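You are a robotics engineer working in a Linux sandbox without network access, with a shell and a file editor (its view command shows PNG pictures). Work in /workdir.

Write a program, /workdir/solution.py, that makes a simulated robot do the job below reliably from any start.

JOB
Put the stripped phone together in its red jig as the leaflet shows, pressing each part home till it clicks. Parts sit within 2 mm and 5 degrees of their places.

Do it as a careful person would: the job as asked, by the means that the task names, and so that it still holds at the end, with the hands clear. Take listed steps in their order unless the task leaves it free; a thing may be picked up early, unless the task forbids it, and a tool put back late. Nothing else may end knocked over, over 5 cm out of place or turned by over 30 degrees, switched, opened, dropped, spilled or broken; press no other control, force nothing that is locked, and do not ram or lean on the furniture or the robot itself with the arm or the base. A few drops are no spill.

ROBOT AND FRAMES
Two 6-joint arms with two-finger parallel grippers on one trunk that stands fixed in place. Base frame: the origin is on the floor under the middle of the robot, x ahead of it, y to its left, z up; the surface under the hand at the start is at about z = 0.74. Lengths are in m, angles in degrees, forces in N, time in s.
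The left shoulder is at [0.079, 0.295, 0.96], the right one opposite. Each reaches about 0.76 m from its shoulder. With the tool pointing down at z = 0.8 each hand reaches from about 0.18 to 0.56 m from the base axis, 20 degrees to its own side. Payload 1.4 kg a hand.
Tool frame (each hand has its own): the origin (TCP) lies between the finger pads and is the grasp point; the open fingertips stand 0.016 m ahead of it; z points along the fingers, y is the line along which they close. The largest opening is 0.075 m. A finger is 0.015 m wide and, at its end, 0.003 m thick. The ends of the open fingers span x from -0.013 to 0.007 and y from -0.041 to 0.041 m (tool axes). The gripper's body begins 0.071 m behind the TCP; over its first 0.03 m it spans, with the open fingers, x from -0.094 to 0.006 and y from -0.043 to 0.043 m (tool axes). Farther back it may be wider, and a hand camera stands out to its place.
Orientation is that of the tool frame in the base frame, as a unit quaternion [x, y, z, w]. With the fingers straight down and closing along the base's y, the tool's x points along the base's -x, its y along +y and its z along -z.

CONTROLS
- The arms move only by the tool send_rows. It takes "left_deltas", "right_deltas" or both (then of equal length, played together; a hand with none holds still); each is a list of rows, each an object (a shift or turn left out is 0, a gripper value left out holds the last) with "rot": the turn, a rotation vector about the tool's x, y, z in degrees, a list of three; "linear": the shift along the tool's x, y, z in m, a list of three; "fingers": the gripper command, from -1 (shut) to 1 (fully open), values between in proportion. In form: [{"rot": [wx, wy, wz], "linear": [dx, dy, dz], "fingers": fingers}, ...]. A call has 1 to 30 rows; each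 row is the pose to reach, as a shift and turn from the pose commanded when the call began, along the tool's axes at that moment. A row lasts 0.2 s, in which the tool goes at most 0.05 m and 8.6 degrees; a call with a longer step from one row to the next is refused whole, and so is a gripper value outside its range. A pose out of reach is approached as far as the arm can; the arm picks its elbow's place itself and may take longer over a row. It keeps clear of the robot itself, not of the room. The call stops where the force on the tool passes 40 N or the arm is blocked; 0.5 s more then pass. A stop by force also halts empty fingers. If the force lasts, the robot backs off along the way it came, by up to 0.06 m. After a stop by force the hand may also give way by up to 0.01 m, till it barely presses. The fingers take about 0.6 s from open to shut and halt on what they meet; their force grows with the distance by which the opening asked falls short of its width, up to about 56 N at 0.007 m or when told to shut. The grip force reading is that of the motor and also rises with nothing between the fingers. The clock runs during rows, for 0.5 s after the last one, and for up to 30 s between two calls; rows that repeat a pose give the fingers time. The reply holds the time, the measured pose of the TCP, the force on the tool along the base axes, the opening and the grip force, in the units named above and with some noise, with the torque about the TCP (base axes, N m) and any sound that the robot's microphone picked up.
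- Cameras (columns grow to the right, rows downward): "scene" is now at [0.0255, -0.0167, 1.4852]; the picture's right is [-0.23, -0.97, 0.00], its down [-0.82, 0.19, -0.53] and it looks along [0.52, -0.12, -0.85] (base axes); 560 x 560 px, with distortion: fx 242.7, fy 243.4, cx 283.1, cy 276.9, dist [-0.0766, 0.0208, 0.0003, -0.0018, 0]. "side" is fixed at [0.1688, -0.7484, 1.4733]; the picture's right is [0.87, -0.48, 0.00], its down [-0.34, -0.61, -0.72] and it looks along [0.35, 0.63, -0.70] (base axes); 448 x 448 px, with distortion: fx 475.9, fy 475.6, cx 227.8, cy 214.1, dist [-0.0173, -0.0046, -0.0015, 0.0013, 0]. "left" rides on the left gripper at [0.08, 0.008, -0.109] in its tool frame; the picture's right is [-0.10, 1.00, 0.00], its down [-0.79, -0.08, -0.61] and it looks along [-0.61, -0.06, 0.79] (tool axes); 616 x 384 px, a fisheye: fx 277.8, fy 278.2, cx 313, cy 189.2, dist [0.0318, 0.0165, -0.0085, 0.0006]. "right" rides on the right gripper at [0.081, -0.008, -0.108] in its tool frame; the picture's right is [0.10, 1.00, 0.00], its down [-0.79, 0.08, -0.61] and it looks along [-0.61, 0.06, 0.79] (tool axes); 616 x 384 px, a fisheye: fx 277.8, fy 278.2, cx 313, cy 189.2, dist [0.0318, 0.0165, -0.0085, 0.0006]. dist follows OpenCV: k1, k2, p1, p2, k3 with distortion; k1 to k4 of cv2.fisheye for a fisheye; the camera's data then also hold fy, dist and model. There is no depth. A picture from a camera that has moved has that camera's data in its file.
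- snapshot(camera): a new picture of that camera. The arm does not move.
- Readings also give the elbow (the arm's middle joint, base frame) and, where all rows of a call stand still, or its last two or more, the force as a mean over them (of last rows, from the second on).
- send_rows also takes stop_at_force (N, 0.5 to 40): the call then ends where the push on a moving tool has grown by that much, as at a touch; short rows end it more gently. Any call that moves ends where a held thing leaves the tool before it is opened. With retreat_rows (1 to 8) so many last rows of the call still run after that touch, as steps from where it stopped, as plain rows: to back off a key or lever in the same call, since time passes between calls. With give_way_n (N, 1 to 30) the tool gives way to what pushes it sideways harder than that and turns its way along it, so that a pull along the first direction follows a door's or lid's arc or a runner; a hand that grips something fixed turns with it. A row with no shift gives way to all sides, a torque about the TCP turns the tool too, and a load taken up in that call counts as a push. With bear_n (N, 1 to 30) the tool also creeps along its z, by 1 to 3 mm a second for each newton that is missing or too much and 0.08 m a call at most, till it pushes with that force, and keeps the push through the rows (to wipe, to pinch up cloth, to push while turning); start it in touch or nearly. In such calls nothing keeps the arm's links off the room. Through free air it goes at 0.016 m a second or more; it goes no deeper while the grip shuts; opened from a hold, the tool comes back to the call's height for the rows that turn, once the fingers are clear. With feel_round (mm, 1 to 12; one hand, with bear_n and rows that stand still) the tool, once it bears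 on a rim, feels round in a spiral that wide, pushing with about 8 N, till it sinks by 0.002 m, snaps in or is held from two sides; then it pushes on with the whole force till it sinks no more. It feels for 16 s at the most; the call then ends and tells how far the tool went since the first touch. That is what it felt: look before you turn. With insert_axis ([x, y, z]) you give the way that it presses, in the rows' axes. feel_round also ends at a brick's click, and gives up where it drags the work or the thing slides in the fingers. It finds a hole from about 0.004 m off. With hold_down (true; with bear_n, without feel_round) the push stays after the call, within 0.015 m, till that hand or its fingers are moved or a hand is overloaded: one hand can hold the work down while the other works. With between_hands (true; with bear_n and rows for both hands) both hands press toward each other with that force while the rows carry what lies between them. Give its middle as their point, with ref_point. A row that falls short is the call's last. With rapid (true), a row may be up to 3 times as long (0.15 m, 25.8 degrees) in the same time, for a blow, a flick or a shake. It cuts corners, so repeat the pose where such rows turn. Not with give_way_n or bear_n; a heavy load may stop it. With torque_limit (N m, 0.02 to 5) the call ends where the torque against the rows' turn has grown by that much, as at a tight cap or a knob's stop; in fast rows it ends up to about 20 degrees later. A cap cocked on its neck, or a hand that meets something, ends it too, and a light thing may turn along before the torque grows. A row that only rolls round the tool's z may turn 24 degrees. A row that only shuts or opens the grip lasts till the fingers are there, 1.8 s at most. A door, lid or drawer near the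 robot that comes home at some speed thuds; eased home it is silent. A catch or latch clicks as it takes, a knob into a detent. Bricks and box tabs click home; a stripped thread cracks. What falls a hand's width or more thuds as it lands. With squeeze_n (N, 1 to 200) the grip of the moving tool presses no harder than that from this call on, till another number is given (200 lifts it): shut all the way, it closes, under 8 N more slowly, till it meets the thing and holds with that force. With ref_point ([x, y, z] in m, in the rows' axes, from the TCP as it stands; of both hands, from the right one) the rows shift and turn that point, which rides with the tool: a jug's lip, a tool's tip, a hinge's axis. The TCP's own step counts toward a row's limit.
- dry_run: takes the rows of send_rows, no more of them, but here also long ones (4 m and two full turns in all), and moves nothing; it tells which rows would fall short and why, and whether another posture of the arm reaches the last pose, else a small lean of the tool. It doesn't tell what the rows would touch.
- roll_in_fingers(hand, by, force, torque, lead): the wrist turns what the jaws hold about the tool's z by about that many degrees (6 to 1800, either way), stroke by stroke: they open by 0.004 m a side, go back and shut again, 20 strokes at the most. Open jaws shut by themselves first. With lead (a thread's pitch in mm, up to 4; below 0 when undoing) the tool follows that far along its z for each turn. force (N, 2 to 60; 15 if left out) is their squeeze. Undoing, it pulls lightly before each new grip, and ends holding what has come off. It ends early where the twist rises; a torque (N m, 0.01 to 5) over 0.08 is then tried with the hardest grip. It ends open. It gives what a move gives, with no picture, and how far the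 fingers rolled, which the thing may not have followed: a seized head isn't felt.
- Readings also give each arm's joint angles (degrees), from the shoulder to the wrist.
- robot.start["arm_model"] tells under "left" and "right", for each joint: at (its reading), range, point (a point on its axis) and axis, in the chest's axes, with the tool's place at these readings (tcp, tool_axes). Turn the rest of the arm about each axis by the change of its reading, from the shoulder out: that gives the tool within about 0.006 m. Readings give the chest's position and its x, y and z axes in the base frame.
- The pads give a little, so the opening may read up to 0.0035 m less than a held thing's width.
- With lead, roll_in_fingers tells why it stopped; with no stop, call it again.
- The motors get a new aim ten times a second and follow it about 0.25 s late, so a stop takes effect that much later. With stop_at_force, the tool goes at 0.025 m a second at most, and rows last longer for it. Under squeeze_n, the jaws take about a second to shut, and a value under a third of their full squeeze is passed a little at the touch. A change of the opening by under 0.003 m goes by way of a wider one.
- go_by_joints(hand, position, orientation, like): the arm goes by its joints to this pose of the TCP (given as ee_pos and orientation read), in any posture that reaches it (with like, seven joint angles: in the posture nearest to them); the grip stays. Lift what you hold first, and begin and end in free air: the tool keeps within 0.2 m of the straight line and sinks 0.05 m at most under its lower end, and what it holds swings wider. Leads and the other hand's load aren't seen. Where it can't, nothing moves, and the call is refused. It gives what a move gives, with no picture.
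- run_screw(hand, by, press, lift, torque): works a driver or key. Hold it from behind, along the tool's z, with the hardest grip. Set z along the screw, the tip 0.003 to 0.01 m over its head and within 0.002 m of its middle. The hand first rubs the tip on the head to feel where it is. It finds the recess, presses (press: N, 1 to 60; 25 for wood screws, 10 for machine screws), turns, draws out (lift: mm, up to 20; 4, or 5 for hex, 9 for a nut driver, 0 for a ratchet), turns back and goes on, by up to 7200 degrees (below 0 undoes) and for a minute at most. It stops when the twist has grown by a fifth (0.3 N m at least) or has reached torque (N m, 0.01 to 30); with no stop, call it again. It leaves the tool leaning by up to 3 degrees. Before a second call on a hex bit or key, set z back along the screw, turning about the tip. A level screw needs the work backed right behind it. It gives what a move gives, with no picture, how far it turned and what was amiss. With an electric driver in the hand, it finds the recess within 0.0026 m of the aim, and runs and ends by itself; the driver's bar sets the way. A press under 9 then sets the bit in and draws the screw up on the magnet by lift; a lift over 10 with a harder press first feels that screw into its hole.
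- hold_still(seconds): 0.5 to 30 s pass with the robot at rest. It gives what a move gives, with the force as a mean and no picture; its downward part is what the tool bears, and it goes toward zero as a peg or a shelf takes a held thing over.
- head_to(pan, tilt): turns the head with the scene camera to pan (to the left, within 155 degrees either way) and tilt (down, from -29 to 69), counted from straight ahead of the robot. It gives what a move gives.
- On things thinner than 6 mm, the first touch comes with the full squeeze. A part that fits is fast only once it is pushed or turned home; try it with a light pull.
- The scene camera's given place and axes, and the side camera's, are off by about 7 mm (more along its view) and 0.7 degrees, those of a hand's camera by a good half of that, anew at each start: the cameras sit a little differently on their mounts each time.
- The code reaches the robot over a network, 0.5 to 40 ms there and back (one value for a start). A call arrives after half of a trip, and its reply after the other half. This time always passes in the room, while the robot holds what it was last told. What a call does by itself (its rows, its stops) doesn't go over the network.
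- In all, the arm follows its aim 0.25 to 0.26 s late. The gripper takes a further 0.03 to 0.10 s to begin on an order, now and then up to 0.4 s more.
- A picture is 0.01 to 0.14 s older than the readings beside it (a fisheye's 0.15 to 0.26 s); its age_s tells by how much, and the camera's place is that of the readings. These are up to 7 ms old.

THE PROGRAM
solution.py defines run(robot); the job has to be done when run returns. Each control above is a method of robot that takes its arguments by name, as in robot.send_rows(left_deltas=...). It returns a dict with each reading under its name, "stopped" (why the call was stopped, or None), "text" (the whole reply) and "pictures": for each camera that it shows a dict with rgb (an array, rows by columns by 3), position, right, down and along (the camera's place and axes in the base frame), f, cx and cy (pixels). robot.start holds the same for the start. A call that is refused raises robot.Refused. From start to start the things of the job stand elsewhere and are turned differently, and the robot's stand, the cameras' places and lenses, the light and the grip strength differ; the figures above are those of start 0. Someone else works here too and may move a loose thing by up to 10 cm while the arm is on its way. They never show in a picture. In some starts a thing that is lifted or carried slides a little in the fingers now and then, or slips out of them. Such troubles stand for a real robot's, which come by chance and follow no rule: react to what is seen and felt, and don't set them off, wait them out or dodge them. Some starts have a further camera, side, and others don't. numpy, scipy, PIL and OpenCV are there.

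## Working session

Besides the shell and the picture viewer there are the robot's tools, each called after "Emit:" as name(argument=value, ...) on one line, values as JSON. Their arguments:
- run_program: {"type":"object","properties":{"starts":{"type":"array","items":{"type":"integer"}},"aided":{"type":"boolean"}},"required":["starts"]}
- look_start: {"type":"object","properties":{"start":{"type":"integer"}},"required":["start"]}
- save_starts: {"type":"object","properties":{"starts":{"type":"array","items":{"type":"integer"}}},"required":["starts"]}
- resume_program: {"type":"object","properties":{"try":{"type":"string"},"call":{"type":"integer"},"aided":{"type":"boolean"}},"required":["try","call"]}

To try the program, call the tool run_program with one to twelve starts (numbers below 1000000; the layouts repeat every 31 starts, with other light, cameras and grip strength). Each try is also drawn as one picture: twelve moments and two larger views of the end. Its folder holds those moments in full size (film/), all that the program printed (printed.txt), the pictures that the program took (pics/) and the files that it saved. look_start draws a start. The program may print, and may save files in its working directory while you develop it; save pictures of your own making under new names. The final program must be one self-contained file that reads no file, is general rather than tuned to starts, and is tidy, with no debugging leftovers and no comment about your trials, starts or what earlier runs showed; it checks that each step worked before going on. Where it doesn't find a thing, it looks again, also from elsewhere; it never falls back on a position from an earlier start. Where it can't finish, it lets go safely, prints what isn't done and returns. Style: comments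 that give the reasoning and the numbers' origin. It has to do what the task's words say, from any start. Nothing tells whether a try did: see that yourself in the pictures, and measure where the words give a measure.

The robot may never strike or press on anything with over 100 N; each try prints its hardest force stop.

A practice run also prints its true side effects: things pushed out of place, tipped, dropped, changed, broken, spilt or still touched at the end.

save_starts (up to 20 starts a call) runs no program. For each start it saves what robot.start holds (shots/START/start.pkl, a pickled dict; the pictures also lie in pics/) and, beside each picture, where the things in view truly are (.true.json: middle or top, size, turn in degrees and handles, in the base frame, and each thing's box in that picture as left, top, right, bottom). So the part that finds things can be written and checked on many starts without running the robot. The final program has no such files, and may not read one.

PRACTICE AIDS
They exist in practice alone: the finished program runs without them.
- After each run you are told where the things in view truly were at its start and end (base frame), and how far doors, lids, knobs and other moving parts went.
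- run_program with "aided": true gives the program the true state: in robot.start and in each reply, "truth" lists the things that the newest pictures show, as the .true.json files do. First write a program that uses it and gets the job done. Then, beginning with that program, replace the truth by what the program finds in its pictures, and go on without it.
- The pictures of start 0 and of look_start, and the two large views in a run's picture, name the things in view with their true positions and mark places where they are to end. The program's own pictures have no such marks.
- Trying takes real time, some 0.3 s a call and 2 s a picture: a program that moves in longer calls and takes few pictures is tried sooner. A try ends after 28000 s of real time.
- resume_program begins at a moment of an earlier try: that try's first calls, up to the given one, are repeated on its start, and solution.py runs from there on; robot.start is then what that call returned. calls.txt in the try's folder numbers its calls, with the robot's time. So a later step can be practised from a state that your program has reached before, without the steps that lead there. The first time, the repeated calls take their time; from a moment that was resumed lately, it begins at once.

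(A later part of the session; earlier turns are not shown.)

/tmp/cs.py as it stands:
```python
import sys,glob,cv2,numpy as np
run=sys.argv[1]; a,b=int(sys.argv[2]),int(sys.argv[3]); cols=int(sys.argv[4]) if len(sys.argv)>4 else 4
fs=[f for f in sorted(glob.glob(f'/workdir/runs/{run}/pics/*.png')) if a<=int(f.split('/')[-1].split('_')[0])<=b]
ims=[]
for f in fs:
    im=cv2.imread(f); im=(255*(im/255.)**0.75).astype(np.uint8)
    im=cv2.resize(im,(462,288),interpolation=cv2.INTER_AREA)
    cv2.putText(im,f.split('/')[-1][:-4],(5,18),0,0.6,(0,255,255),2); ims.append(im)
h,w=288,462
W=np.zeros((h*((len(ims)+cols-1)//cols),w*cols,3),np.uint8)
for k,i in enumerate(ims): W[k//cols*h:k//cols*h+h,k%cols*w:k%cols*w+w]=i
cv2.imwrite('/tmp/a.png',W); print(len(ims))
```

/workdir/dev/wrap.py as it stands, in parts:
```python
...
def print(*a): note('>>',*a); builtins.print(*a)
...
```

Emit:
run_program(starts=[187,190,193,196,200,201,205,208,210,215])

```text
start 187: the program ran to its end; ended at 1007 s after 419 calls; force stops 0; side effects: none; picture: runs/045_start187/film.png
truly, at the start (base frame, m): main camera middle [0.372, 0.195, 0.755], turned -111.0 degrees; macro camera middle [0.35, 0.137, 0.755], turned -111.0 degrees; green main board middle [0.445, 0.233, 0.755], turned -111.0 degrees; copper shield middle [0.46, 0.094, 0.754], turned -111.0 degrees; vibration motor middle [0.395, 0.253, 0.755], turned -111.0 degrees; blue charging board middle [0.4, 0.118, 0.754], turned -111.0 degrees; black loudspeaker middle [0.505, 0.21, 0.755], turned -111.0 degrees; white phone battery middle [0.393, -0.245, 0.755], turned -102.0 degrees; orange flex strip middle [0.371, -0.349, 0.754], turned -102.0 degrees; black board cover middle [0.48, 0.153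, 0.756], turned -111.0 degrees; silver inner frame middle [0.468, -0.314, 0.756], turned -102.0 degrees; grey back panel middle [0.562, -0.333, 0.754], turned -102.0 degrees; twin lens bezel middle [0.422, 0.175, 0.754], turned -111.0 degrees; small parts rest middle [0.43, 0.172, 0.746], turned -111.0 degrees; bare chassis middle [0.478, -0.09, 0.75], turned -90.0 degrees; orange plug middle [0.379, 0.573, 0.745], turned -90.0 degrees
truly, at the end (base frame, m): main camera middle [0.46, -0.034, 0.753], turned -90.0 degrees; green main board middle [0.486, -0.045, 0.752], turned -90.0 degrees; copper shield middle [0.49, -0.039, 0.754], turned -90.0 degrees; blue charging board middle [0.475, -0.144, 0.752], turned -90.0 degrees; black loudspeaker middle [0.495, -0.144, 0.753], turned -89.0 degrees; white phone battery middle [0.478, -0.099, 0.753], turned -89.0 degrees; orange flex strip middle [0.475, -0.099, 0.754], turned -90.0 degrees; black board cover middle [0.478, -0.045, 0.754], turned -90.0 degrees; silver inner frame middle [0.478, -0.09, 0.754], turned -90.0 degrees; grey back panel middle [0.478, -0.09, 0.758], turned -90.0 degrees; twin lens bezel middle [0.46, -0.042, 0.76], turned -90.0 degrees; large parts rest middle [0.472, -0.314, 0.746], turned -102.0 degrees; small parts rest middle [0.43, 0.172, 0.746], turned -111.0 degrees; orange plug middle [0.379, 0.573, 0.745], turned -90.0 degrees; bare chassis middle [0.478, -0.09, 0.75], turned -90.0 degrees; microscope head middle [0.51, -0.67, 0.818], turned -90.0 degrees
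All parts have clicked home.

start 190: the program ran to its end; ended at 2485 s after 752 calls; force stops 0; side effects: none; picture: runs/045_start190/film.png
truly, at the start (base frame, m): main camera middle [0.406, 0.071, 0.755], turned -60.0 degrees; green main board middle [0.422, 0.152, 0.755], turned -60.0 degrees; copper shield middle [0.54, 0.077, 0.754], turned -60.0 degrees; vibration motor middle [0.375, 0.124, 0.755], turned -60.0 degrees; blue charging board middle [0.484, 0.044, 0.754], turned -60.0 degrees; black loudspeaker middle [0.477, 0.184, 0.755], turned -60.0 degrees; white phone battery middle [0.313, -0.355, 0.755], turned -81.0 degrees; orange flex strip middle [0.329, -0.46, 0.754], turned -81.0 degrees; black board cover middle [0.507, 0.129, 0.756], turned -60.0 degrees; silver inner frame middle [0.408, -0.393, 0.756], turned -81.0 degrees; grey back panel middle [0.503, -0.379, 0.754], turned -81.0 degrees; twin lens bezel middle [0.453, 0.098, 0.754], turned -60.0 degrees; small parts rest middle [0.46, 0.102, 0.746], turned -60.0 degrees; bare chassis middle [0.478, -0.14, 0.75], turned -90.0 degrees; orange plug middle [0.379, 0.523, 0.745], turned -90.0 degrees; large parts rest middle [0.412, -0.393, 0.746], turned -81.0 degrees
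truly, at the end (base frame, m): main camera middle [0.46, -0.084, 0.753], turned -90.0 degrees; macro camera middle [0.46, -0.1, 0.753], turned -90.0 degrees; green main board middle [0.486, -0.095, 0.755], turned -86.0 degrees; copper shield middle [0.49, -0.089, 0.756], turned -86.0 degrees; vibration motor middle [0.458, -0.194, 0.752], turned -89.0 degrees; blue charging board middle [0.475, -0.194, 0.752], turned -90.0 degrees; black loudspeaker middle [0.495, -0.194, 0.753], turned -91.0 degrees; white phone battery middle [0.474, -0.152, 0.758], turned -87.0 degrees; orange flex strip middle [0.475, -0.149, 0.754], turned -82.0 degrees; black board cover middle [0.506, 0.129, 0.756], turned -60.0 degrees; silver inner frame middle [0.408, -0.393, 0.756], turned -81.0 degrees; grey back panel middle [0.503, -0.379, 0.754], turned -81.0 degrees; twin lens bezel middle [0.453, 0.098, 0.754], turned -60.0 degrees; large parts rest middle [0.412, -0.393, 0.746], turned -81.0 degrees; orange plug middle [0.379, 0.523, 0.745], turned -90.0 degrees; bare chassis middle [0.478, -0.14, 0.75], turned -90.0 degrees
Setback: the right arm stopped: stopped in row 12 (right hand): the held thing left the tool; the commanded pose is now the measured one.
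Setback: the right arm stopped: stopped in row 24 (right hand): the held thing left the tool; the commanded pose is now the measured one.
Setback: the right arm stopped: stopped in row 5 (right hand): the held thing left the tool; the commanded pose is now the measured one.
Setback: the flex strip isn't there.
Setback: the fingers missed the flex strip.
Setback: the fingers missed the flex strip.
Setback: the fingers missed the flex strip.
Setback: the fingers missed the flex strip.
Setback: the fingers missed the flex strip.
Setback: the fingers missed the flex strip.
Setback: the flex strip isn't there.
Setback: the flex strip isn't there.
Setback: the flex strip isn't there.
Setback: the flex strip isn't there.
Setback: the fingers missed the flex strip.
Setback: the fingers missed the flex strip.
Setback: the fingers missed the flex strip.
Setback: the fingers missed the flex strip.
Setback: the fingers missed the flex strip.
Setback: the fingers missed the flex strip.
Setback: the flex strip isn't there.
Setback: the flex strip isn't there.
Setback: the fingers missed the flex strip.
Setback: the fingers missed the flex strip.
Setback: the fingers missed the flex strip.
Not fitted: flex strip, board cover, inner frame, back panel, lens bezel

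start 193: the program ran to its end; ended at 1034 s after 427 calls; force stops 0; side effects: none; picture: runs/045_start193/film.png
truly, at the start (base frame, m): main camera middle [0.464, 0.139, 0.755], turned -94.0 degrees; macro camera middle [0.46, 0.077, 0.755], turned -94.0 degrees; green main board middle [0.522, 0.197, 0.755], turned -94.0 degrees; copper shield middle [0.578, 0.069, 0.754], turned -94.0 degrees; vibration motor middle [0.469, 0.201, 0.755], turned -94.0 degrees; blue charging board middle [0.514, 0.074, 0.754], turned -94.0 degrees; black loudspeaker middle [0.586, 0.193, 0.755], turned -94.0 degrees; white phone battery middle [0.37, -0.358, 0.755], turned -85.0 degrees; orange flex strip middle [0.379, -0.464, 0.754], turned -85.0 degrees; black board cover middle [0.58, 0.131, 0.756], turned -94.0 degrees; silver inner frame middle [0.462, -0.403, 0.756], turned -85.0 degrees; grey back panel middle [0.558, -0.395, 0.754], turned -85.0 degrees; twin lens bezel middle [0.518, 0.135, 0.754], turned -94.0 degrees; large parts rest middle [0.466, -0.402, 0.746], turned -85.0 degrees; small parts rest middle [0.526, 0.135, 0.746], turned -94.0 degrees; bare chassis middle [0.528, -0.14, 0.75], turned -90.0 degrees
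truly, at the end (base frame, m): main camera middle [0.51, -0.084, 0.753], turned -90.0 degrees; macro camera middle [0.51, -0.1, 0.753], turned -90.0 degrees; green main board middle [0.536, -0.095, 0.752], turned -90.0 degrees; copper shield middle [0.54, -0.089, 0.754], turned -90.0 degrees; vibration motor middle [0.507, -0.194, 0.752], turned -91.0 degrees; blue charging board middle [0.524, -0.194, 0.752], turned -90.0 degrees; black loudspeaker middle [0.545, -0.194, 0.753], turned -89.0 degrees; white phone battery middle [0.528, -0.149, 0.753], turned -90.0 degrees; orange flex strip middle [0.525, -0.149, 0.754], turned -90.0 degrees; black board cover middle [0.528, -0.095, 0.754], turned -90.0 degrees; silver inner frame middle [0.528, -0.14, 0.754], turned -90.0 degrees; grey back panel middle [0.528, -0.14, 0.758], turned -90.0 degrees; twin lens bezel middle [0.509, -0.092, 0.76], turned -90.0 degrees; large parts rest middle [0.466, -0.402, 0.746], turned -85.0 degrees; orange plug middle [0.429, 0.523, 0.745], turned -90.0 degrees; bare chassis middle [0.528, -0.14, 0.75], turned -90.0 degrees
Setback: the main board isn't there.
Setback: the fingers missed the copper shield.
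All parts have clicked home.

start 196: the program ran to its end; ended at 863 s after 364 calls; force stops 0; side effects: none; picture: runs/045_start196/film.png
truly, at the start (base frame, m): main camera middle [0.367, 0.093, 0.755], turned -94.0 degrees; macro camera middle [0.363, 0.031, 0.755], turned -94.0 degrees; green main board middle [0.425, 0.151, 0.755], turned -94.0 degrees; copper shield middle [0.48, 0.023, 0.754], turned -94.0 degrees; vibration motor middle [0.372, 0.155, 0.755], turned -94.0 degrees; blue charging board middle [0.417, 0.027, 0.754], turned -94.0 degrees; black loudspeaker middle [0.489, 0.146, 0.755], turned -94.0 degrees; white phone battery middle [0.367, -0.362, 0.755], turned -77.0 degrees; orange flex strip middle [0.391, -0.465, 0.754], turned -77.0 degrees; black board cover middle [0.483, 0.085, 0.756], turned -94.0 degrees; silver inner frame middle [0.464, -0.393, 0.756], turned -77.0 degrees; grey back panel middle [0.558, -0.371, 0.754], turned -77.0 degrees; twin lens bezel middle [0.421, 0.089, 0.754], turned -94.0 degrees; small parts rest middle [0.429, 0.089, 0.746], turned -94.0 degrees; large parts rest middle [0.468, -0.392, 0.746], turned -77.0 degrees; bare chassis middle [0.478, -0.14, 0.75], turned -90.0 degrees
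truly, at the end (base frame, m): main camera middle [0.46, -0.084, 0.753], turned -90.0 degrees; macro camera middle [0.46, -0.1, 0.753], turned -90.0 degrees; green main board middle [0.486, -0.095, 0.752], turned -90.0 degrees; copper shield middle [0.49, -0.089, 0.754], turned 90.0 degrees; vibration motor middle [0.458, -0.194, 0.752], turned -87.0 degrees; blue charging board middle [0.475, -0.194, 0.752], turned -90.0 degrees; black loudspeaker middle [0.495, -0.194, 0.753], turned -90.0 degrees; white phone battery middle [0.478, -0.149, 0.753], turned -90.0 degrees; orange flex strip middle [0.475, -0.149, 0.754], turned -90.0 degrees; black board cover middle [0.478, -0.095, 0.754], turned -90.0 degrees; silver inner frame middle [0.478, -0.14, 0.754], turned -90.0 degrees; grey back panel middle [0.478, -0.14, 0.758], turned -90.0 degrees; twin lens bezel middle [0.46, -0.092, 0.76], turned -90.0 degrees; large parts rest middle [0.468, -0.392, 0.746], turned -77.0 degrees; orange plug middle [0.379, 0.523, 0.745], turned -90.0 degrees; bare chassis middle [0.478, -0.14, 0.75], turned -90.0 degrees
Setback: the copper shield isn't there.
All parts have clicked home.

start 200: the program ran to its end; ended at 1135 s after 475 calls; force stops 0; side effects: none; picture: runs/045_start200/film.png
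truly, at the start (base frame, m): main camera middle [0.446, 0.053, 0.755], turned -74.0 degrees; green main board middle [0.481, 0.127, 0.755], turned -74.0 degrees; copper shield middle [0.576, 0.025, 0.754], turned -74.0 degrees; vibration motor middle [0.429, 0.113, 0.755], turned -74.0 degrees; blue charging board middle [0.514, 0.008, 0.754], turned -74.0 degrees; black loudspeaker middle [0.543, 0.144, 0.755], turned -74.0 degrees; white phone battery middle [0.519, -0.308, 0.755], turned -116.0 degrees; orange flex strip middle [0.471, -0.403, 0.754], turned -116.0 degrees; black board cover middle [0.557, 0.084, 0.756], turned -74.0 degrees; silver inner frame middle [0.574, -0.394, 0.756], turned -116.0 degrees; grey back panel middle [0.66, -0.437, 0.754], turned -116.0 degrees; twin lens bezel middle [0.498, 0.068, 0.754], turned -74.0 degrees; small parts rest middle [0.505, 0.07, 0.746], turned -74.0 degrees; bare chassis middle [0.578, -0.14, 0.75], turned -90.0 degrees; orange plug middle [0.479, 0.523, 0.745], turned -90.0 degrees
truly, at the end (base frame, m): main camera middle [0.56, -0.084, 0.753], turned -90.0 degrees; green main board middle [0.586, -0.095, 0.752], turned -89.0 degrees; copper shield middle [0.59, -0.089, 0.754], turned -89.0 degrees; vibration motor middle [0.557, -0.194, 0.752], turned -71.0 degrees; blue charging board middle [0.574, -0.194, 0.752], turned -90.0 degrees; black loudspeaker middle [0.595, -0.194, 0.753], turned -90.0 degrees; white phone battery middle [0.578, -0.149, 0.753], turned -90.0 degrees; orange flex strip middle [0.575, -0.149, 0.754], turned -90.0 degrees; black board cover middle [0.578, -0.095, 0.754], turned -90.0 degrees; silver inner frame middle [0.578, -0.14, 0.754], turned -90.0 degrees;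 grey back panel middle [0.578, -0.14, 0.758], turned -90.0 degrees; twin lens bezel middle [0.56, -0.092, 0.76], turned -90.0 degrees; large parts rest middle [0.56, -0.389, 0.746], turned -117.0 degrees; orange plug middle [0.479, 0.523, 0.745], turned -90.0 degrees; bare chassis middle [0.578, -0.14, 0.75], turned -90.0 degrees; small parts rest middle [0.497, 0.078, 0.746], turned -75.0 degrees
Setback: the charging board isn't there.
All parts have clicked home.

start 201: the program ran to its end; ended at 935 s after 402 calls; force stops 0; side effects: none; picture: runs/045_start201/film.png
truly, at the start (base frame, m): main camera middle [0.452, 0.096, 0.755], turned -124.0 degrees; macro camera middle [0.417, 0.045, 0.755], turned -124.0 degrees; green main board middle [0.532, 0.117, 0.755], turned -124.0 degrees; copper shield middle [0.515, -0.021, 0.754], turned -124.0 degrees; vibration motor middle [0.487, 0.148, 0.755], turned -124.0 degrees; blue charging board middle [0.462, 0.015, 0.754], turned -124.0 degrees; black loudspeaker middle [0.585, 0.081, 0.755], turned -124.0 degrees; white phone battery middle [0.427, -0.456, 0.755], turned -64.0 degrees; orange flex strip middle [0.474, -0.551, 0.754], turned -64.0 degrees; black board cover middle [0.548, 0.031, 0.756], turned -124.0 degrees; silver inner frame middle [0.529, -0.464, 0.756], turned -64.0 degrees; grey back panel middle [0.615, -0.422, 0.754], turned -64.0 degrees; twin lens bezel middle [0.497, 0.066, 0.754], turned -124.0 degrees; small parts rest middle [0.503, 0.061, 0.746], turned -124.0 degrees; large parts rest middle [0.533, -0.462, 0.746], turned -64.0 degrees; bare chassis middle [0.478, -0.19, 0.75], turned -90.0 degrees
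truly, at the end (base frame, m): main camera middle [0.46, -0.134, 0.753], turned -90.0 degrees; green main board middle [0.486, -0.145, 0.752], turned -90.0 degrees; copper shield middle [0.49, -0.139, 0.754], turned -90.0 degrees; vibration motor middle [0.457, -0.244, 0.752], turned -91.0 degrees; blue charging board middle [0.474, -0.244, 0.752], turned -90.0 degrees; black loudspeaker middle [0.495, -0.244, 0.753], turned -90.0 degrees; white phone battery middle [0.478, -0.199, 0.753], turned -90.0 degrees; orange flex strip middle [0.475, -0.199, 0.754], turned -90.0 degrees; black board cover middle [0.478, -0.145, 0.754], turned -90.0 degrees; silver inner frame middle [0.478, -0.19, 0.754], turned -90.0 degrees; grey back panel middle [0.478, -0.19, 0.758], turned -90.0 degrees; twin lens bezel middle [0.46, -0.142, 0.76], turned -90.0 degrees; bare chassis middle [0.478, -0.19, 0.75], turned -90.0 degrees; large parts rest middle [0.528, -0.459, 0.746], turned -62.0 degrees; small parts rest middle [0.501, 0.067, 0.746], turned -124.0 degrees
Setback: the main board isn't there.
All parts have clicked home.

start 205: the program ran to its end; ended at 936 s after 400 calls; force stops 0; side effects: none; picture: runs/045_start205/film.png
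truly, at the start (base frame, m): main camera middle [0.401, 0.066, 0.755], turned -59.0 degrees; macro camera middle [0.434, 0.013, 0.755], turned -59.0 degrees; green main board middle [0.415, 0.147, 0.755], turned -59.0 degrees; copper shield middle [0.534, 0.074, 0.754], turned -59.0 degrees; vibration motor middle [0.369, 0.119, 0.755], turned -59.0 degrees; blue charging board middle [0.48, 0.041, 0.754], turned -59.0 degrees; black loudspeaker middle [0.47, 0.18, 0.755], turned -59.0 degrees; white phone battery middle [0.456, -0.343, 0.755], turned -81.0 degrees; orange flex strip middle [0.473, -0.448, 0.754], turned -81.0 degrees; black board cover middle [0.5, 0.126, 0.756], turned -59.0 degrees; silver inner frame middle [0.551, -0.38, 0.756], turned -81.0 degrees; grey back panel middle [0.646, -0.364, 0.754], turned -81.0 degrees; twin lens bezel middle [0.447, 0.094, 0.754], turned -59.0 degrees; bare chassis middle [0.478, -0.14, 0.75], turned -90.0 degrees; small parts rest middle [0.454, 0.098, 0.746], turned -59.0 degrees; large parts rest middle [0.555, -0.38, 0.746], turned -81.0 degrees
truly, at the end (base frame, m): main camera middle [0.46, -0.084, 0.753], turned -90.0 degrees; macro camera middle [0.46, -0.1, 0.753], turned -89.0 degrees; green main board middle [0.486, -0.095, 0.752], turned -89.0 degrees; copper shield middle [0.49, -0.089, 0.754], turned -90.0 degrees; blue charging board middle [0.474, -0.194, 0.752], turned -90.0 degrees; black loudspeaker middle [0.495, -0.194, 0.753], turned -89.0 degrees; white phone battery middle [0.478, -0.149, 0.753], turned -90.0 degrees; orange flex strip middle [0.475, -0.149, 0.754], turned -90.0 degrees; black board cover middle [0.478, -0.095, 0.754], turned -90.0 degrees; silver inner frame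 middle [0.478, -0.14, 0.754], turned -90.0 degrees; grey back panel middle [0.478, -0.14, 0.758], turned -90.0 degrees; twin lens bezel middle [0.46, -0.092, 0.76], turned -89.0 degrees; orange plug middle [0.379, 0.523, 0.745], turned -90.0 degrees; large parts rest middle [0.54, -0.381, 0.746], turned -80.0 degrees; bare chassis middle [0.478, -0.14, 0.75], turned -90.0 degrees; small parts rest middle [0.454, 0.099, 0.746], turned -59.0 degrees
Setback: the right arm stopped: stopped in row 8 (right hand): the held thing left the tool; the commanded pose is now the measured one.
All parts have clicked home.

start 208: the program ran to its end; ended at 1062 s after 465 calls; force stops 0; side effects: none; picture: runs/045_start208/film.png
truly, at the start (base frame, m): main camera middle [0.436, 0.101, 0.755], turned -86.0 degrees; macro camera middle [0.44, 0.04, 0.755], turned -86.0 degrees; green main board middle [0.486, 0.167, 0.755], turned -86.0 degrees; copper shield middle [0.558, 0.047, 0.754], turned -86.0 degrees; vibration motor middle [0.432, 0.163, 0.755], turned -86.0 degrees; blue charging board middle [0.494, 0.043, 0.754], turned -86.0 degrees; black loudspeaker middle [0.55, 0.171, 0.755], turned -86.0 degrees; white phone battery middle [0.435, -0.301, 0.755], turned -105.0 degrees; orange flex strip middle [0.407, -0.403, 0.754], turned -105.0 degrees; black board cover middle [0.552, 0.109, 0.756], turned -86.0 degrees; silver inner frame middle [0.507, -0.374, 0.756], turned -105.0 degrees; grey back panel middle [0.599, -0.4, 0.754], turned -105.0 degrees; twin lens bezel middle [0.49, 0.105, 0.754], turned -86.0 degrees; small parts rest middle [0.498, 0.105, 0.746], turned -86.0 degrees; bare chassis middle [0.478, -0.14, 0.75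], turned -90.0 degrees; orange plug middle [0.379, 0.523, 0.745], turned -90.0 degrees
truly, at the end (base frame, m): green main board middle [0.486, -0.095, 0.752], turned -90.0 degrees; copper shield middle [0.49, -0.089, 0.754], turned -90.0 degrees; blue charging board middle [0.474, -0.194, 0.752], turned -90.0 degrees; black loudspeaker middle [0.495, -0.194, 0.753], turned -90.0 degrees; white phone battery middle [0.478, -0.149, 0.753], turned -90.0 degrees; orange flex strip middle [0.475, -0.149, 0.754], turned -90.0 degrees; black board cover middle [0.478, -0.095, 0.754], turned -90.0 degrees; silver inner frame middle [0.478, -0.14, 0.754], turned -90.0 degrees; grey back panel middle [0.478, -0.14, 0.758], turned -90.0 degrees; twin lens bezel middle [0.46, -0.092, 0.76], turned -90.0 degrees; large parts rest middle [0.506, -0.37, 0.746], turned -103.0 degrees; orange plug middle [0.379, 0.523, 0.745], turned -90.0 degrees; bare chassis middle [0.478, -0.14, 0.75], turned -90.0 degrees; small parts rest middle [0.49, 0.105, 0.746], turned -89.0 degrees; microscope head middle [0.51, -0.72, 0.818], turned -90.0 degrees
Setback: the charging board isn't there.
Setback: the fingers missed the back panel.
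All parts have clicked home.

start 210: the program ran to its end; ended at 791 s after 342 calls; force stops 0; side effects: none; picture: runs/045_start210/film.png
truly, at the start (base frame, m): main camera middle [0.372, 0.081, 0.755], turned -78.0 degrees; macro camera middle [0.385, 0.02, 0.755], turned -78.0 degrees; green main board middle [0.412, 0.152, 0.755], turned -78.0 degrees; copper shield middle [0.5, 0.044, 0.754], turned -78.0 degrees; vibration motor middle [0.359, 0.142, 0.755], turned -78.0 degrees; blue charging board middle [0.437, 0.031, 0.754], turned -78.0 degrees; black loudspeaker middle [0.475, 0.166, 0.755], turned -78.0 degrees; white phone battery middle [0.384, -0.391, 0.755], turned -93.0 degrees; orange flex strip middle [0.379, -0.497, 0.754], turned -93.0 degrees; black board cover middle [0.486, 0.104, 0.756], turned -78.0 degrees; silver inner frame middle [0.469, -0.447, 0.756], turned -93.0 degrees; grey back panel middle [0.565, -0.452, 0.754], turned -93.0 degrees; twin lens bezel middle [0.425, 0.092, 0.754], turned -78.0 degrees; small parts rest middle [0.433, 0.093, 0.746], turned -78.0 degrees; orange plug middle [0.379, 0.473, 0.745], turned -90.0 degrees; bare chassis middle [0.478, -0.19, 0.75], turned -90.0 degrees
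truly, at the end (base frame, m): main camera middle [0.46, -0.134, 0.753], turned -90.0 degrees; green main board middle [0.486, -0.145, 0.752], turned -90.0 degrees; copper shield middle [0.49, -0.139, 0.754], turned -90.0 degrees; blue charging board middle [0.474, -0.244, 0.752], turned -89.0 degrees; black loudspeaker middle [0.495, -0.244, 0.753], turned -91.0 degrees; white phone battery middle [0.478, -0.199, 0.753], turned -90.0 degrees; orange flex strip middle [0.475, -0.199, 0.754], turned -90.0 degrees; black board cover middle [0.478, -0.145, 0.754], turned -90.0 degrees; silver inner frame middle [0.478, -0.19, 0.754], turned -90.0 degrees; grey back panel middle [0.478, -0.19, 0.758], turned -90.0 degrees; twin lens bezel middle [0.459, -0.142, 0.76], turned -91.0 degrees; large parts rest middle [0.473, -0.447, 0.746], turned -93.0 degrees; bare chassis middle [0.478, -0.19, 0.75], turned -90.0 degrees; small parts rest middle [0.433, 0.094, 0.746], turned -78.0 degrees; phone leaflet middle [0.785, -0.261, 0.873], turned -81.0 degrees
All parts have clicked home.

start 215: the program ran to its end; ended at 846 s after 355 calls; force stops 0; side effects: none; picture: runs/045_start215/film.png
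truly, at the start (base frame, m): main camera middle [0.383, 0.133, 0.755], turned -112.0 degrees; macro camera middle [0.359, 0.075, 0.755], turned -112.0 degrees; green main board middle [0.456, 0.17, 0.755], turned -112.0 degrees; copper shield middle [0.468, 0.031, 0.754], turned -112.0 degrees; vibration motor middle [0.406, 0.19, 0.755], turned -112.0 degrees; blue charging board middle [0.409, 0.055, 0.754], turned -112.0 degrees; black loudspeaker middle [0.515, 0.146, 0.755], turned -112.0 degrees; white phone battery middle [0.336, -0.305, 0.755], turned -91.0 degrees; orange flex strip middle [0.335, -0.411, 0.754], turned -91.0 degrees; black board cover middle [0.49, 0.089, 0.756], turned -112.0 degrees; silver inner frame middle [0.423, -0.358, 0.756], turned -91.0 degrees; grey back panel middle [0.519, -0.359, 0.754], turned -91.0 degrees; twin lens bezel middle [0.433, 0.112, 0.754], turned -112.0 degrees; small parts rest middle [0.44, 0.109, 0.746], turned -112.0 degrees; bare chassis middle [0.478, -0.14, 0.75], turned -90.0 degrees; orange plug middle [0.379, 0.523, 0.745], turned -90.0 degrees
truly, at the end (base frame, m): main camera middle [0.46, -0.084, 0.753], turned -90.0 degrees; green main board middle [0.486, -0.095, 0.752], turned -90.0 degrees; copper shield middle [0.49, -0.089, 0.754], turned -90.0 degrees; blue charging board middle [0.474, -0.194, 0.752], turned -89.0 degrees; black loudspeaker middle [0.495, -0.194, 0.753], turned -90.0 degrees; white phone battery middle [0.478, -0.149, 0.753], turned -90.0 degrees; orange flex strip middle [0.475, -0.149, 0.754], turned -90.0 degrees; black board cover middle [0.478, -0.095, 0.754], turned -90.0 degrees; silver inner frame middle [0.478, -0.14, 0.754], turned -91.0 degrees;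 grey back panel middle [0.478, -0.14, 0.758], turned -90.0 degrees; twin lens bezel middle [0.46, -0.092, 0.76], turned -90.0 degrees; large parts rest middle [0.427, -0.358, 0.746], turned -91.0 degrees; orange plug middle [0.379, 0.523, 0.745], turned -90.0 degrees; small parts rest middle [0.44, 0.11, 0.746], turned -112.0 degrees; bare chassis middle [0.478, -0.14, 0.75], turned -90.0 degrees; microscope head middle [0.51, -0.72, 0.818], turned -90.0 degrees
All parts have clicked home.
```

```bash
cd /workdir; cmp solution.py dev/final_v4.py && cmp solution.py runs/045_start215/solution.py && echo same
grep -n go_by runs/045_start190/calls.txt | tr '\n' ';'; echo; ls runs/045_start200/pics/*.png | xargs -n1 basename | sed -n 30,55p | tr '\n' ' '
python3 /tmp/cs.py 045_start200 195 262 4; cp /tmp/a.png /tmp/m.png; python3 /tmp/cs.py 045_start190 255 365 4
python3 - <<'EOF'
import re
s=open('/workdir/solution.py').read()
print(re.findall(r'open\(|pickle|np\.load|imread|truth|\bstart \d+|trial|debug|TODO',s))
EOF
```

```text
same
1:1 1.6 s go_by_joints;2:2 3.4 s go_by_joints;95:95 236.5 s go_by_joints;98:98 239.3 s go_by_joints;265:265 636.8 s go_by_joints;268:268 639.6 s go_by_joints;285:285 691.4 s go_by_joints;288:288 694.4 s go_by_joints;
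150_left.png 159_left.png 161_left.png 171_right.png 176_right.png 182_right.png 188_right.png 191_right.png 195_right.png 204_left.png 213_right.png 217_right.png 221_right.png 226_right.png 234_left.png 242_right.png 245_right.png 247_right.png 251_right.png 260_right.png 264_right.png 272_left.png 280_right.png 285_right.png 290_right.png 294_right.png 12
24
[]
```

View /tmp/m.png

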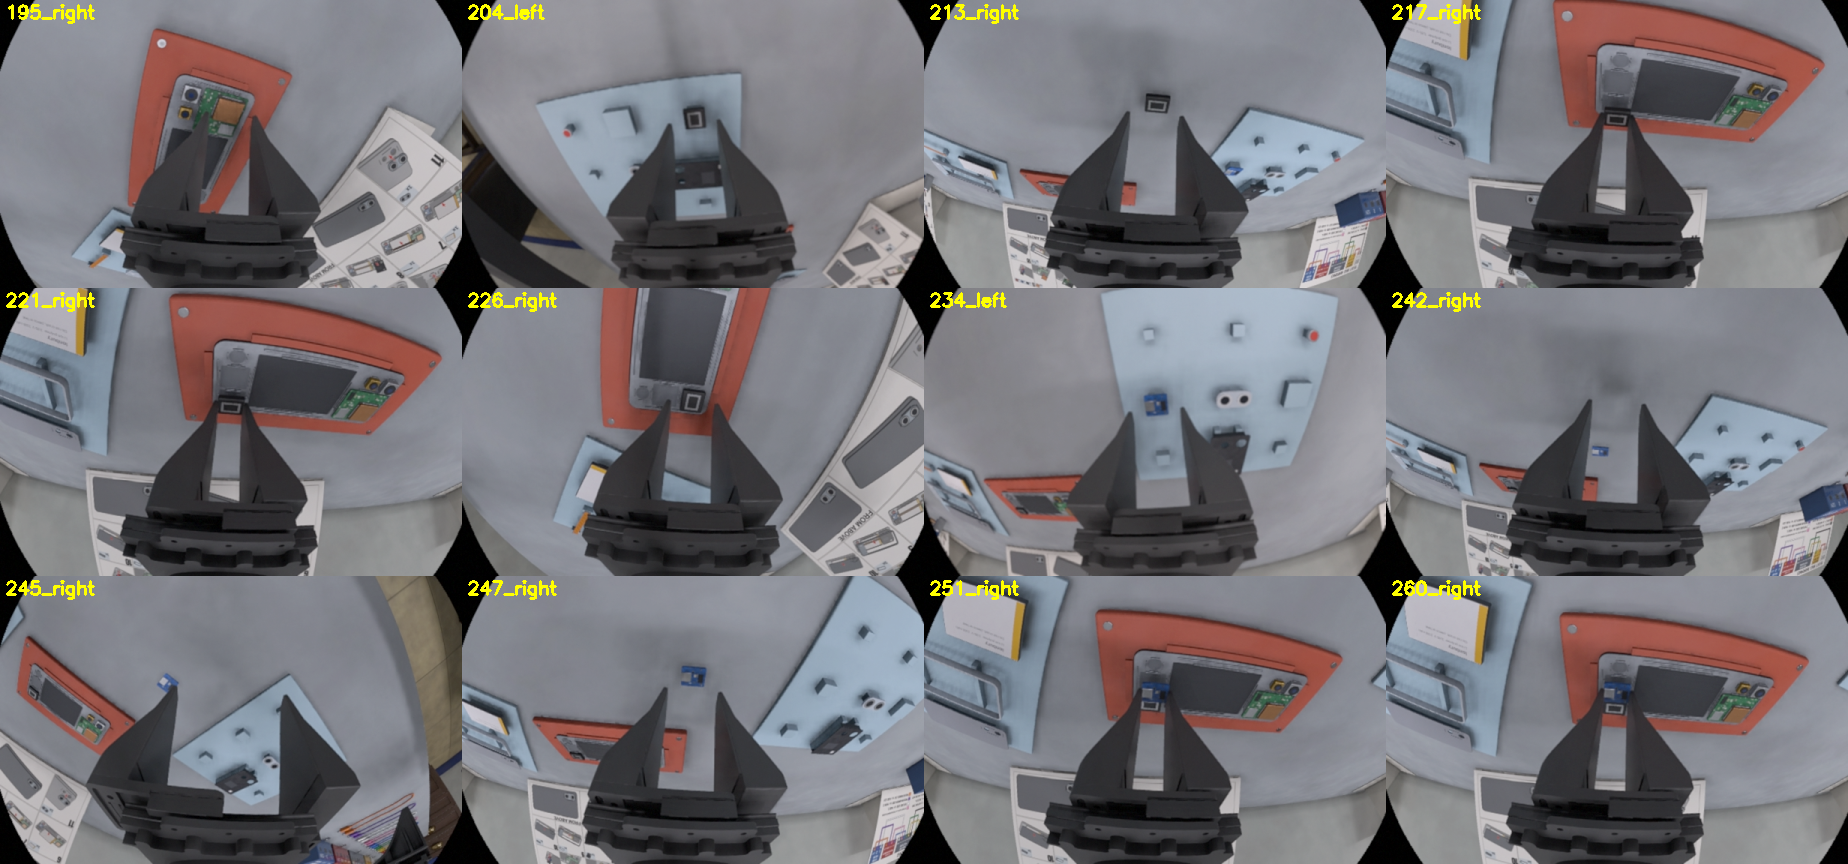

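View /tmp/a.png

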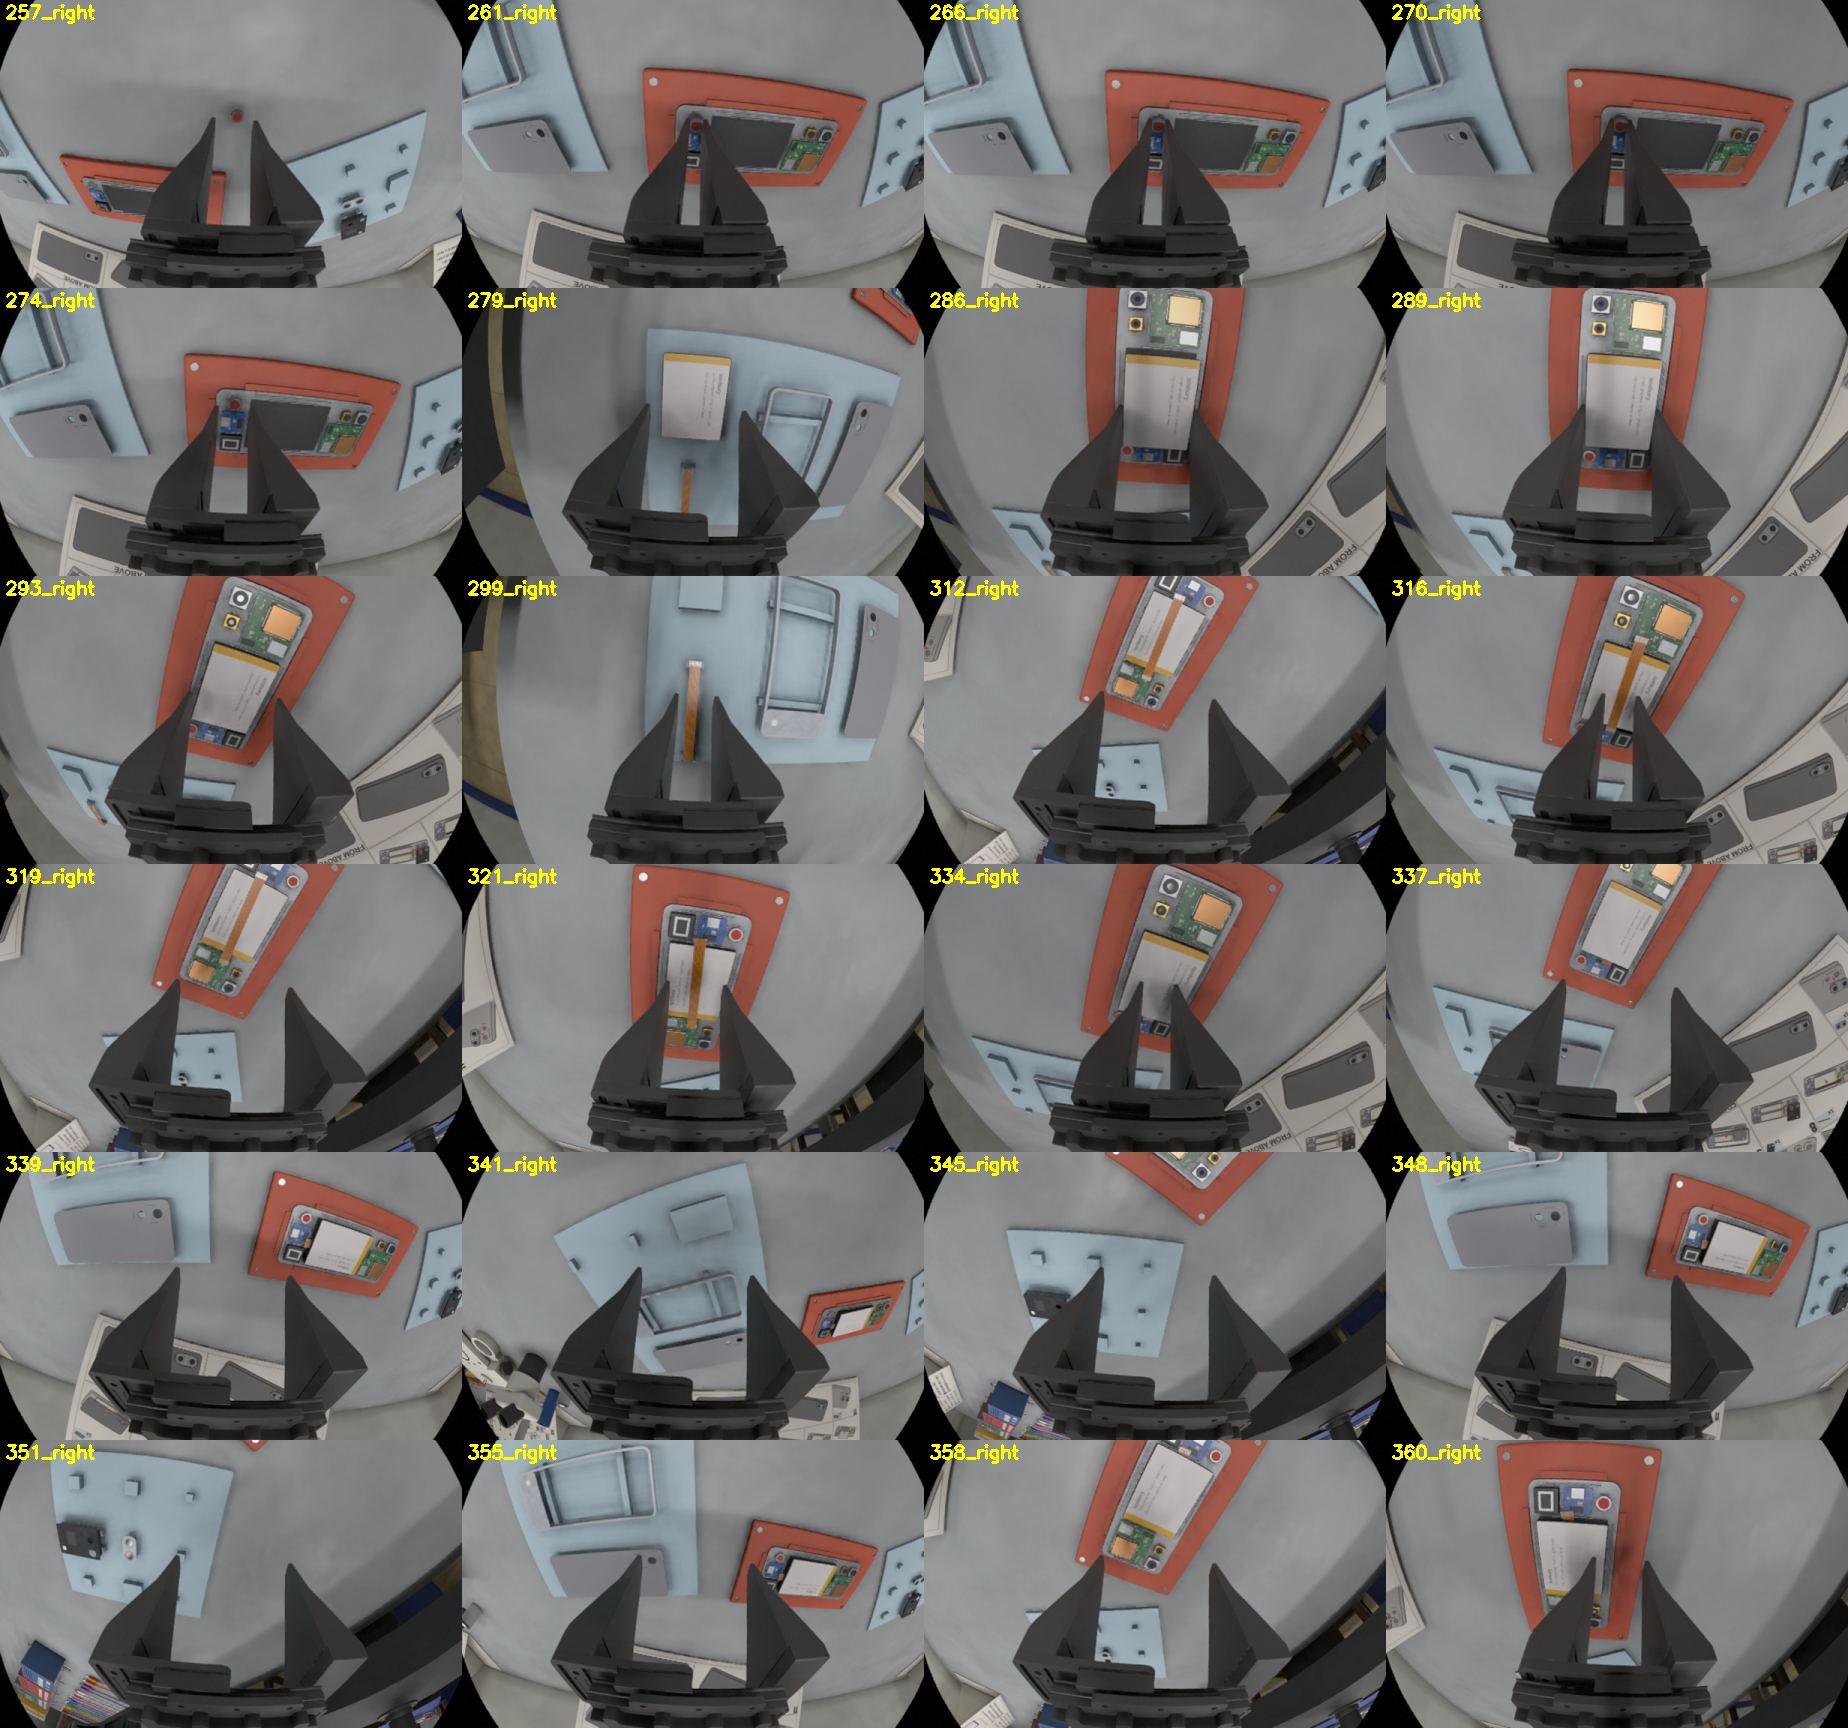

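View /workdir/runs/045_start200/film.png

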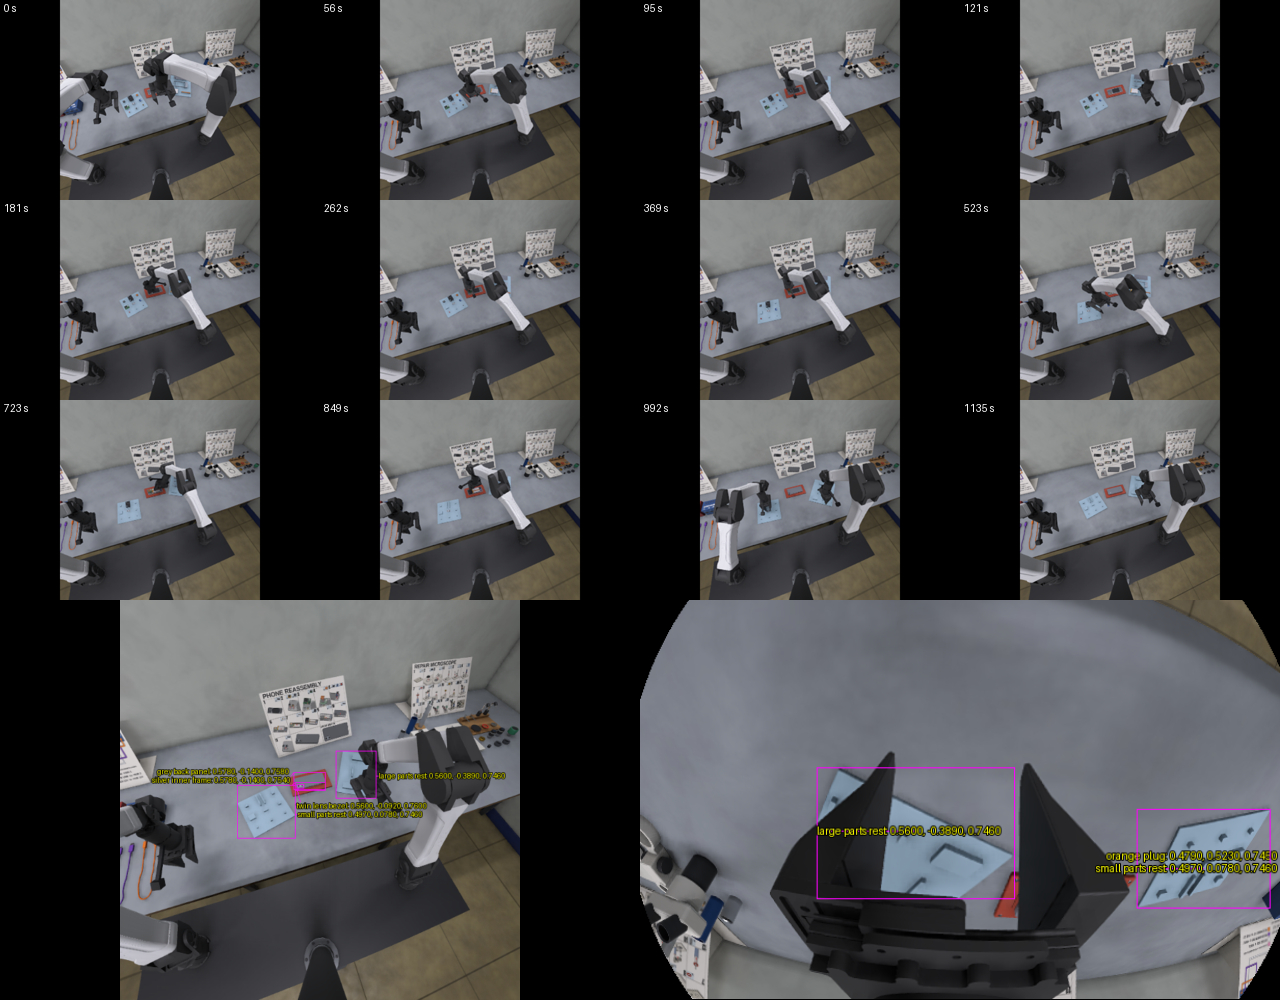

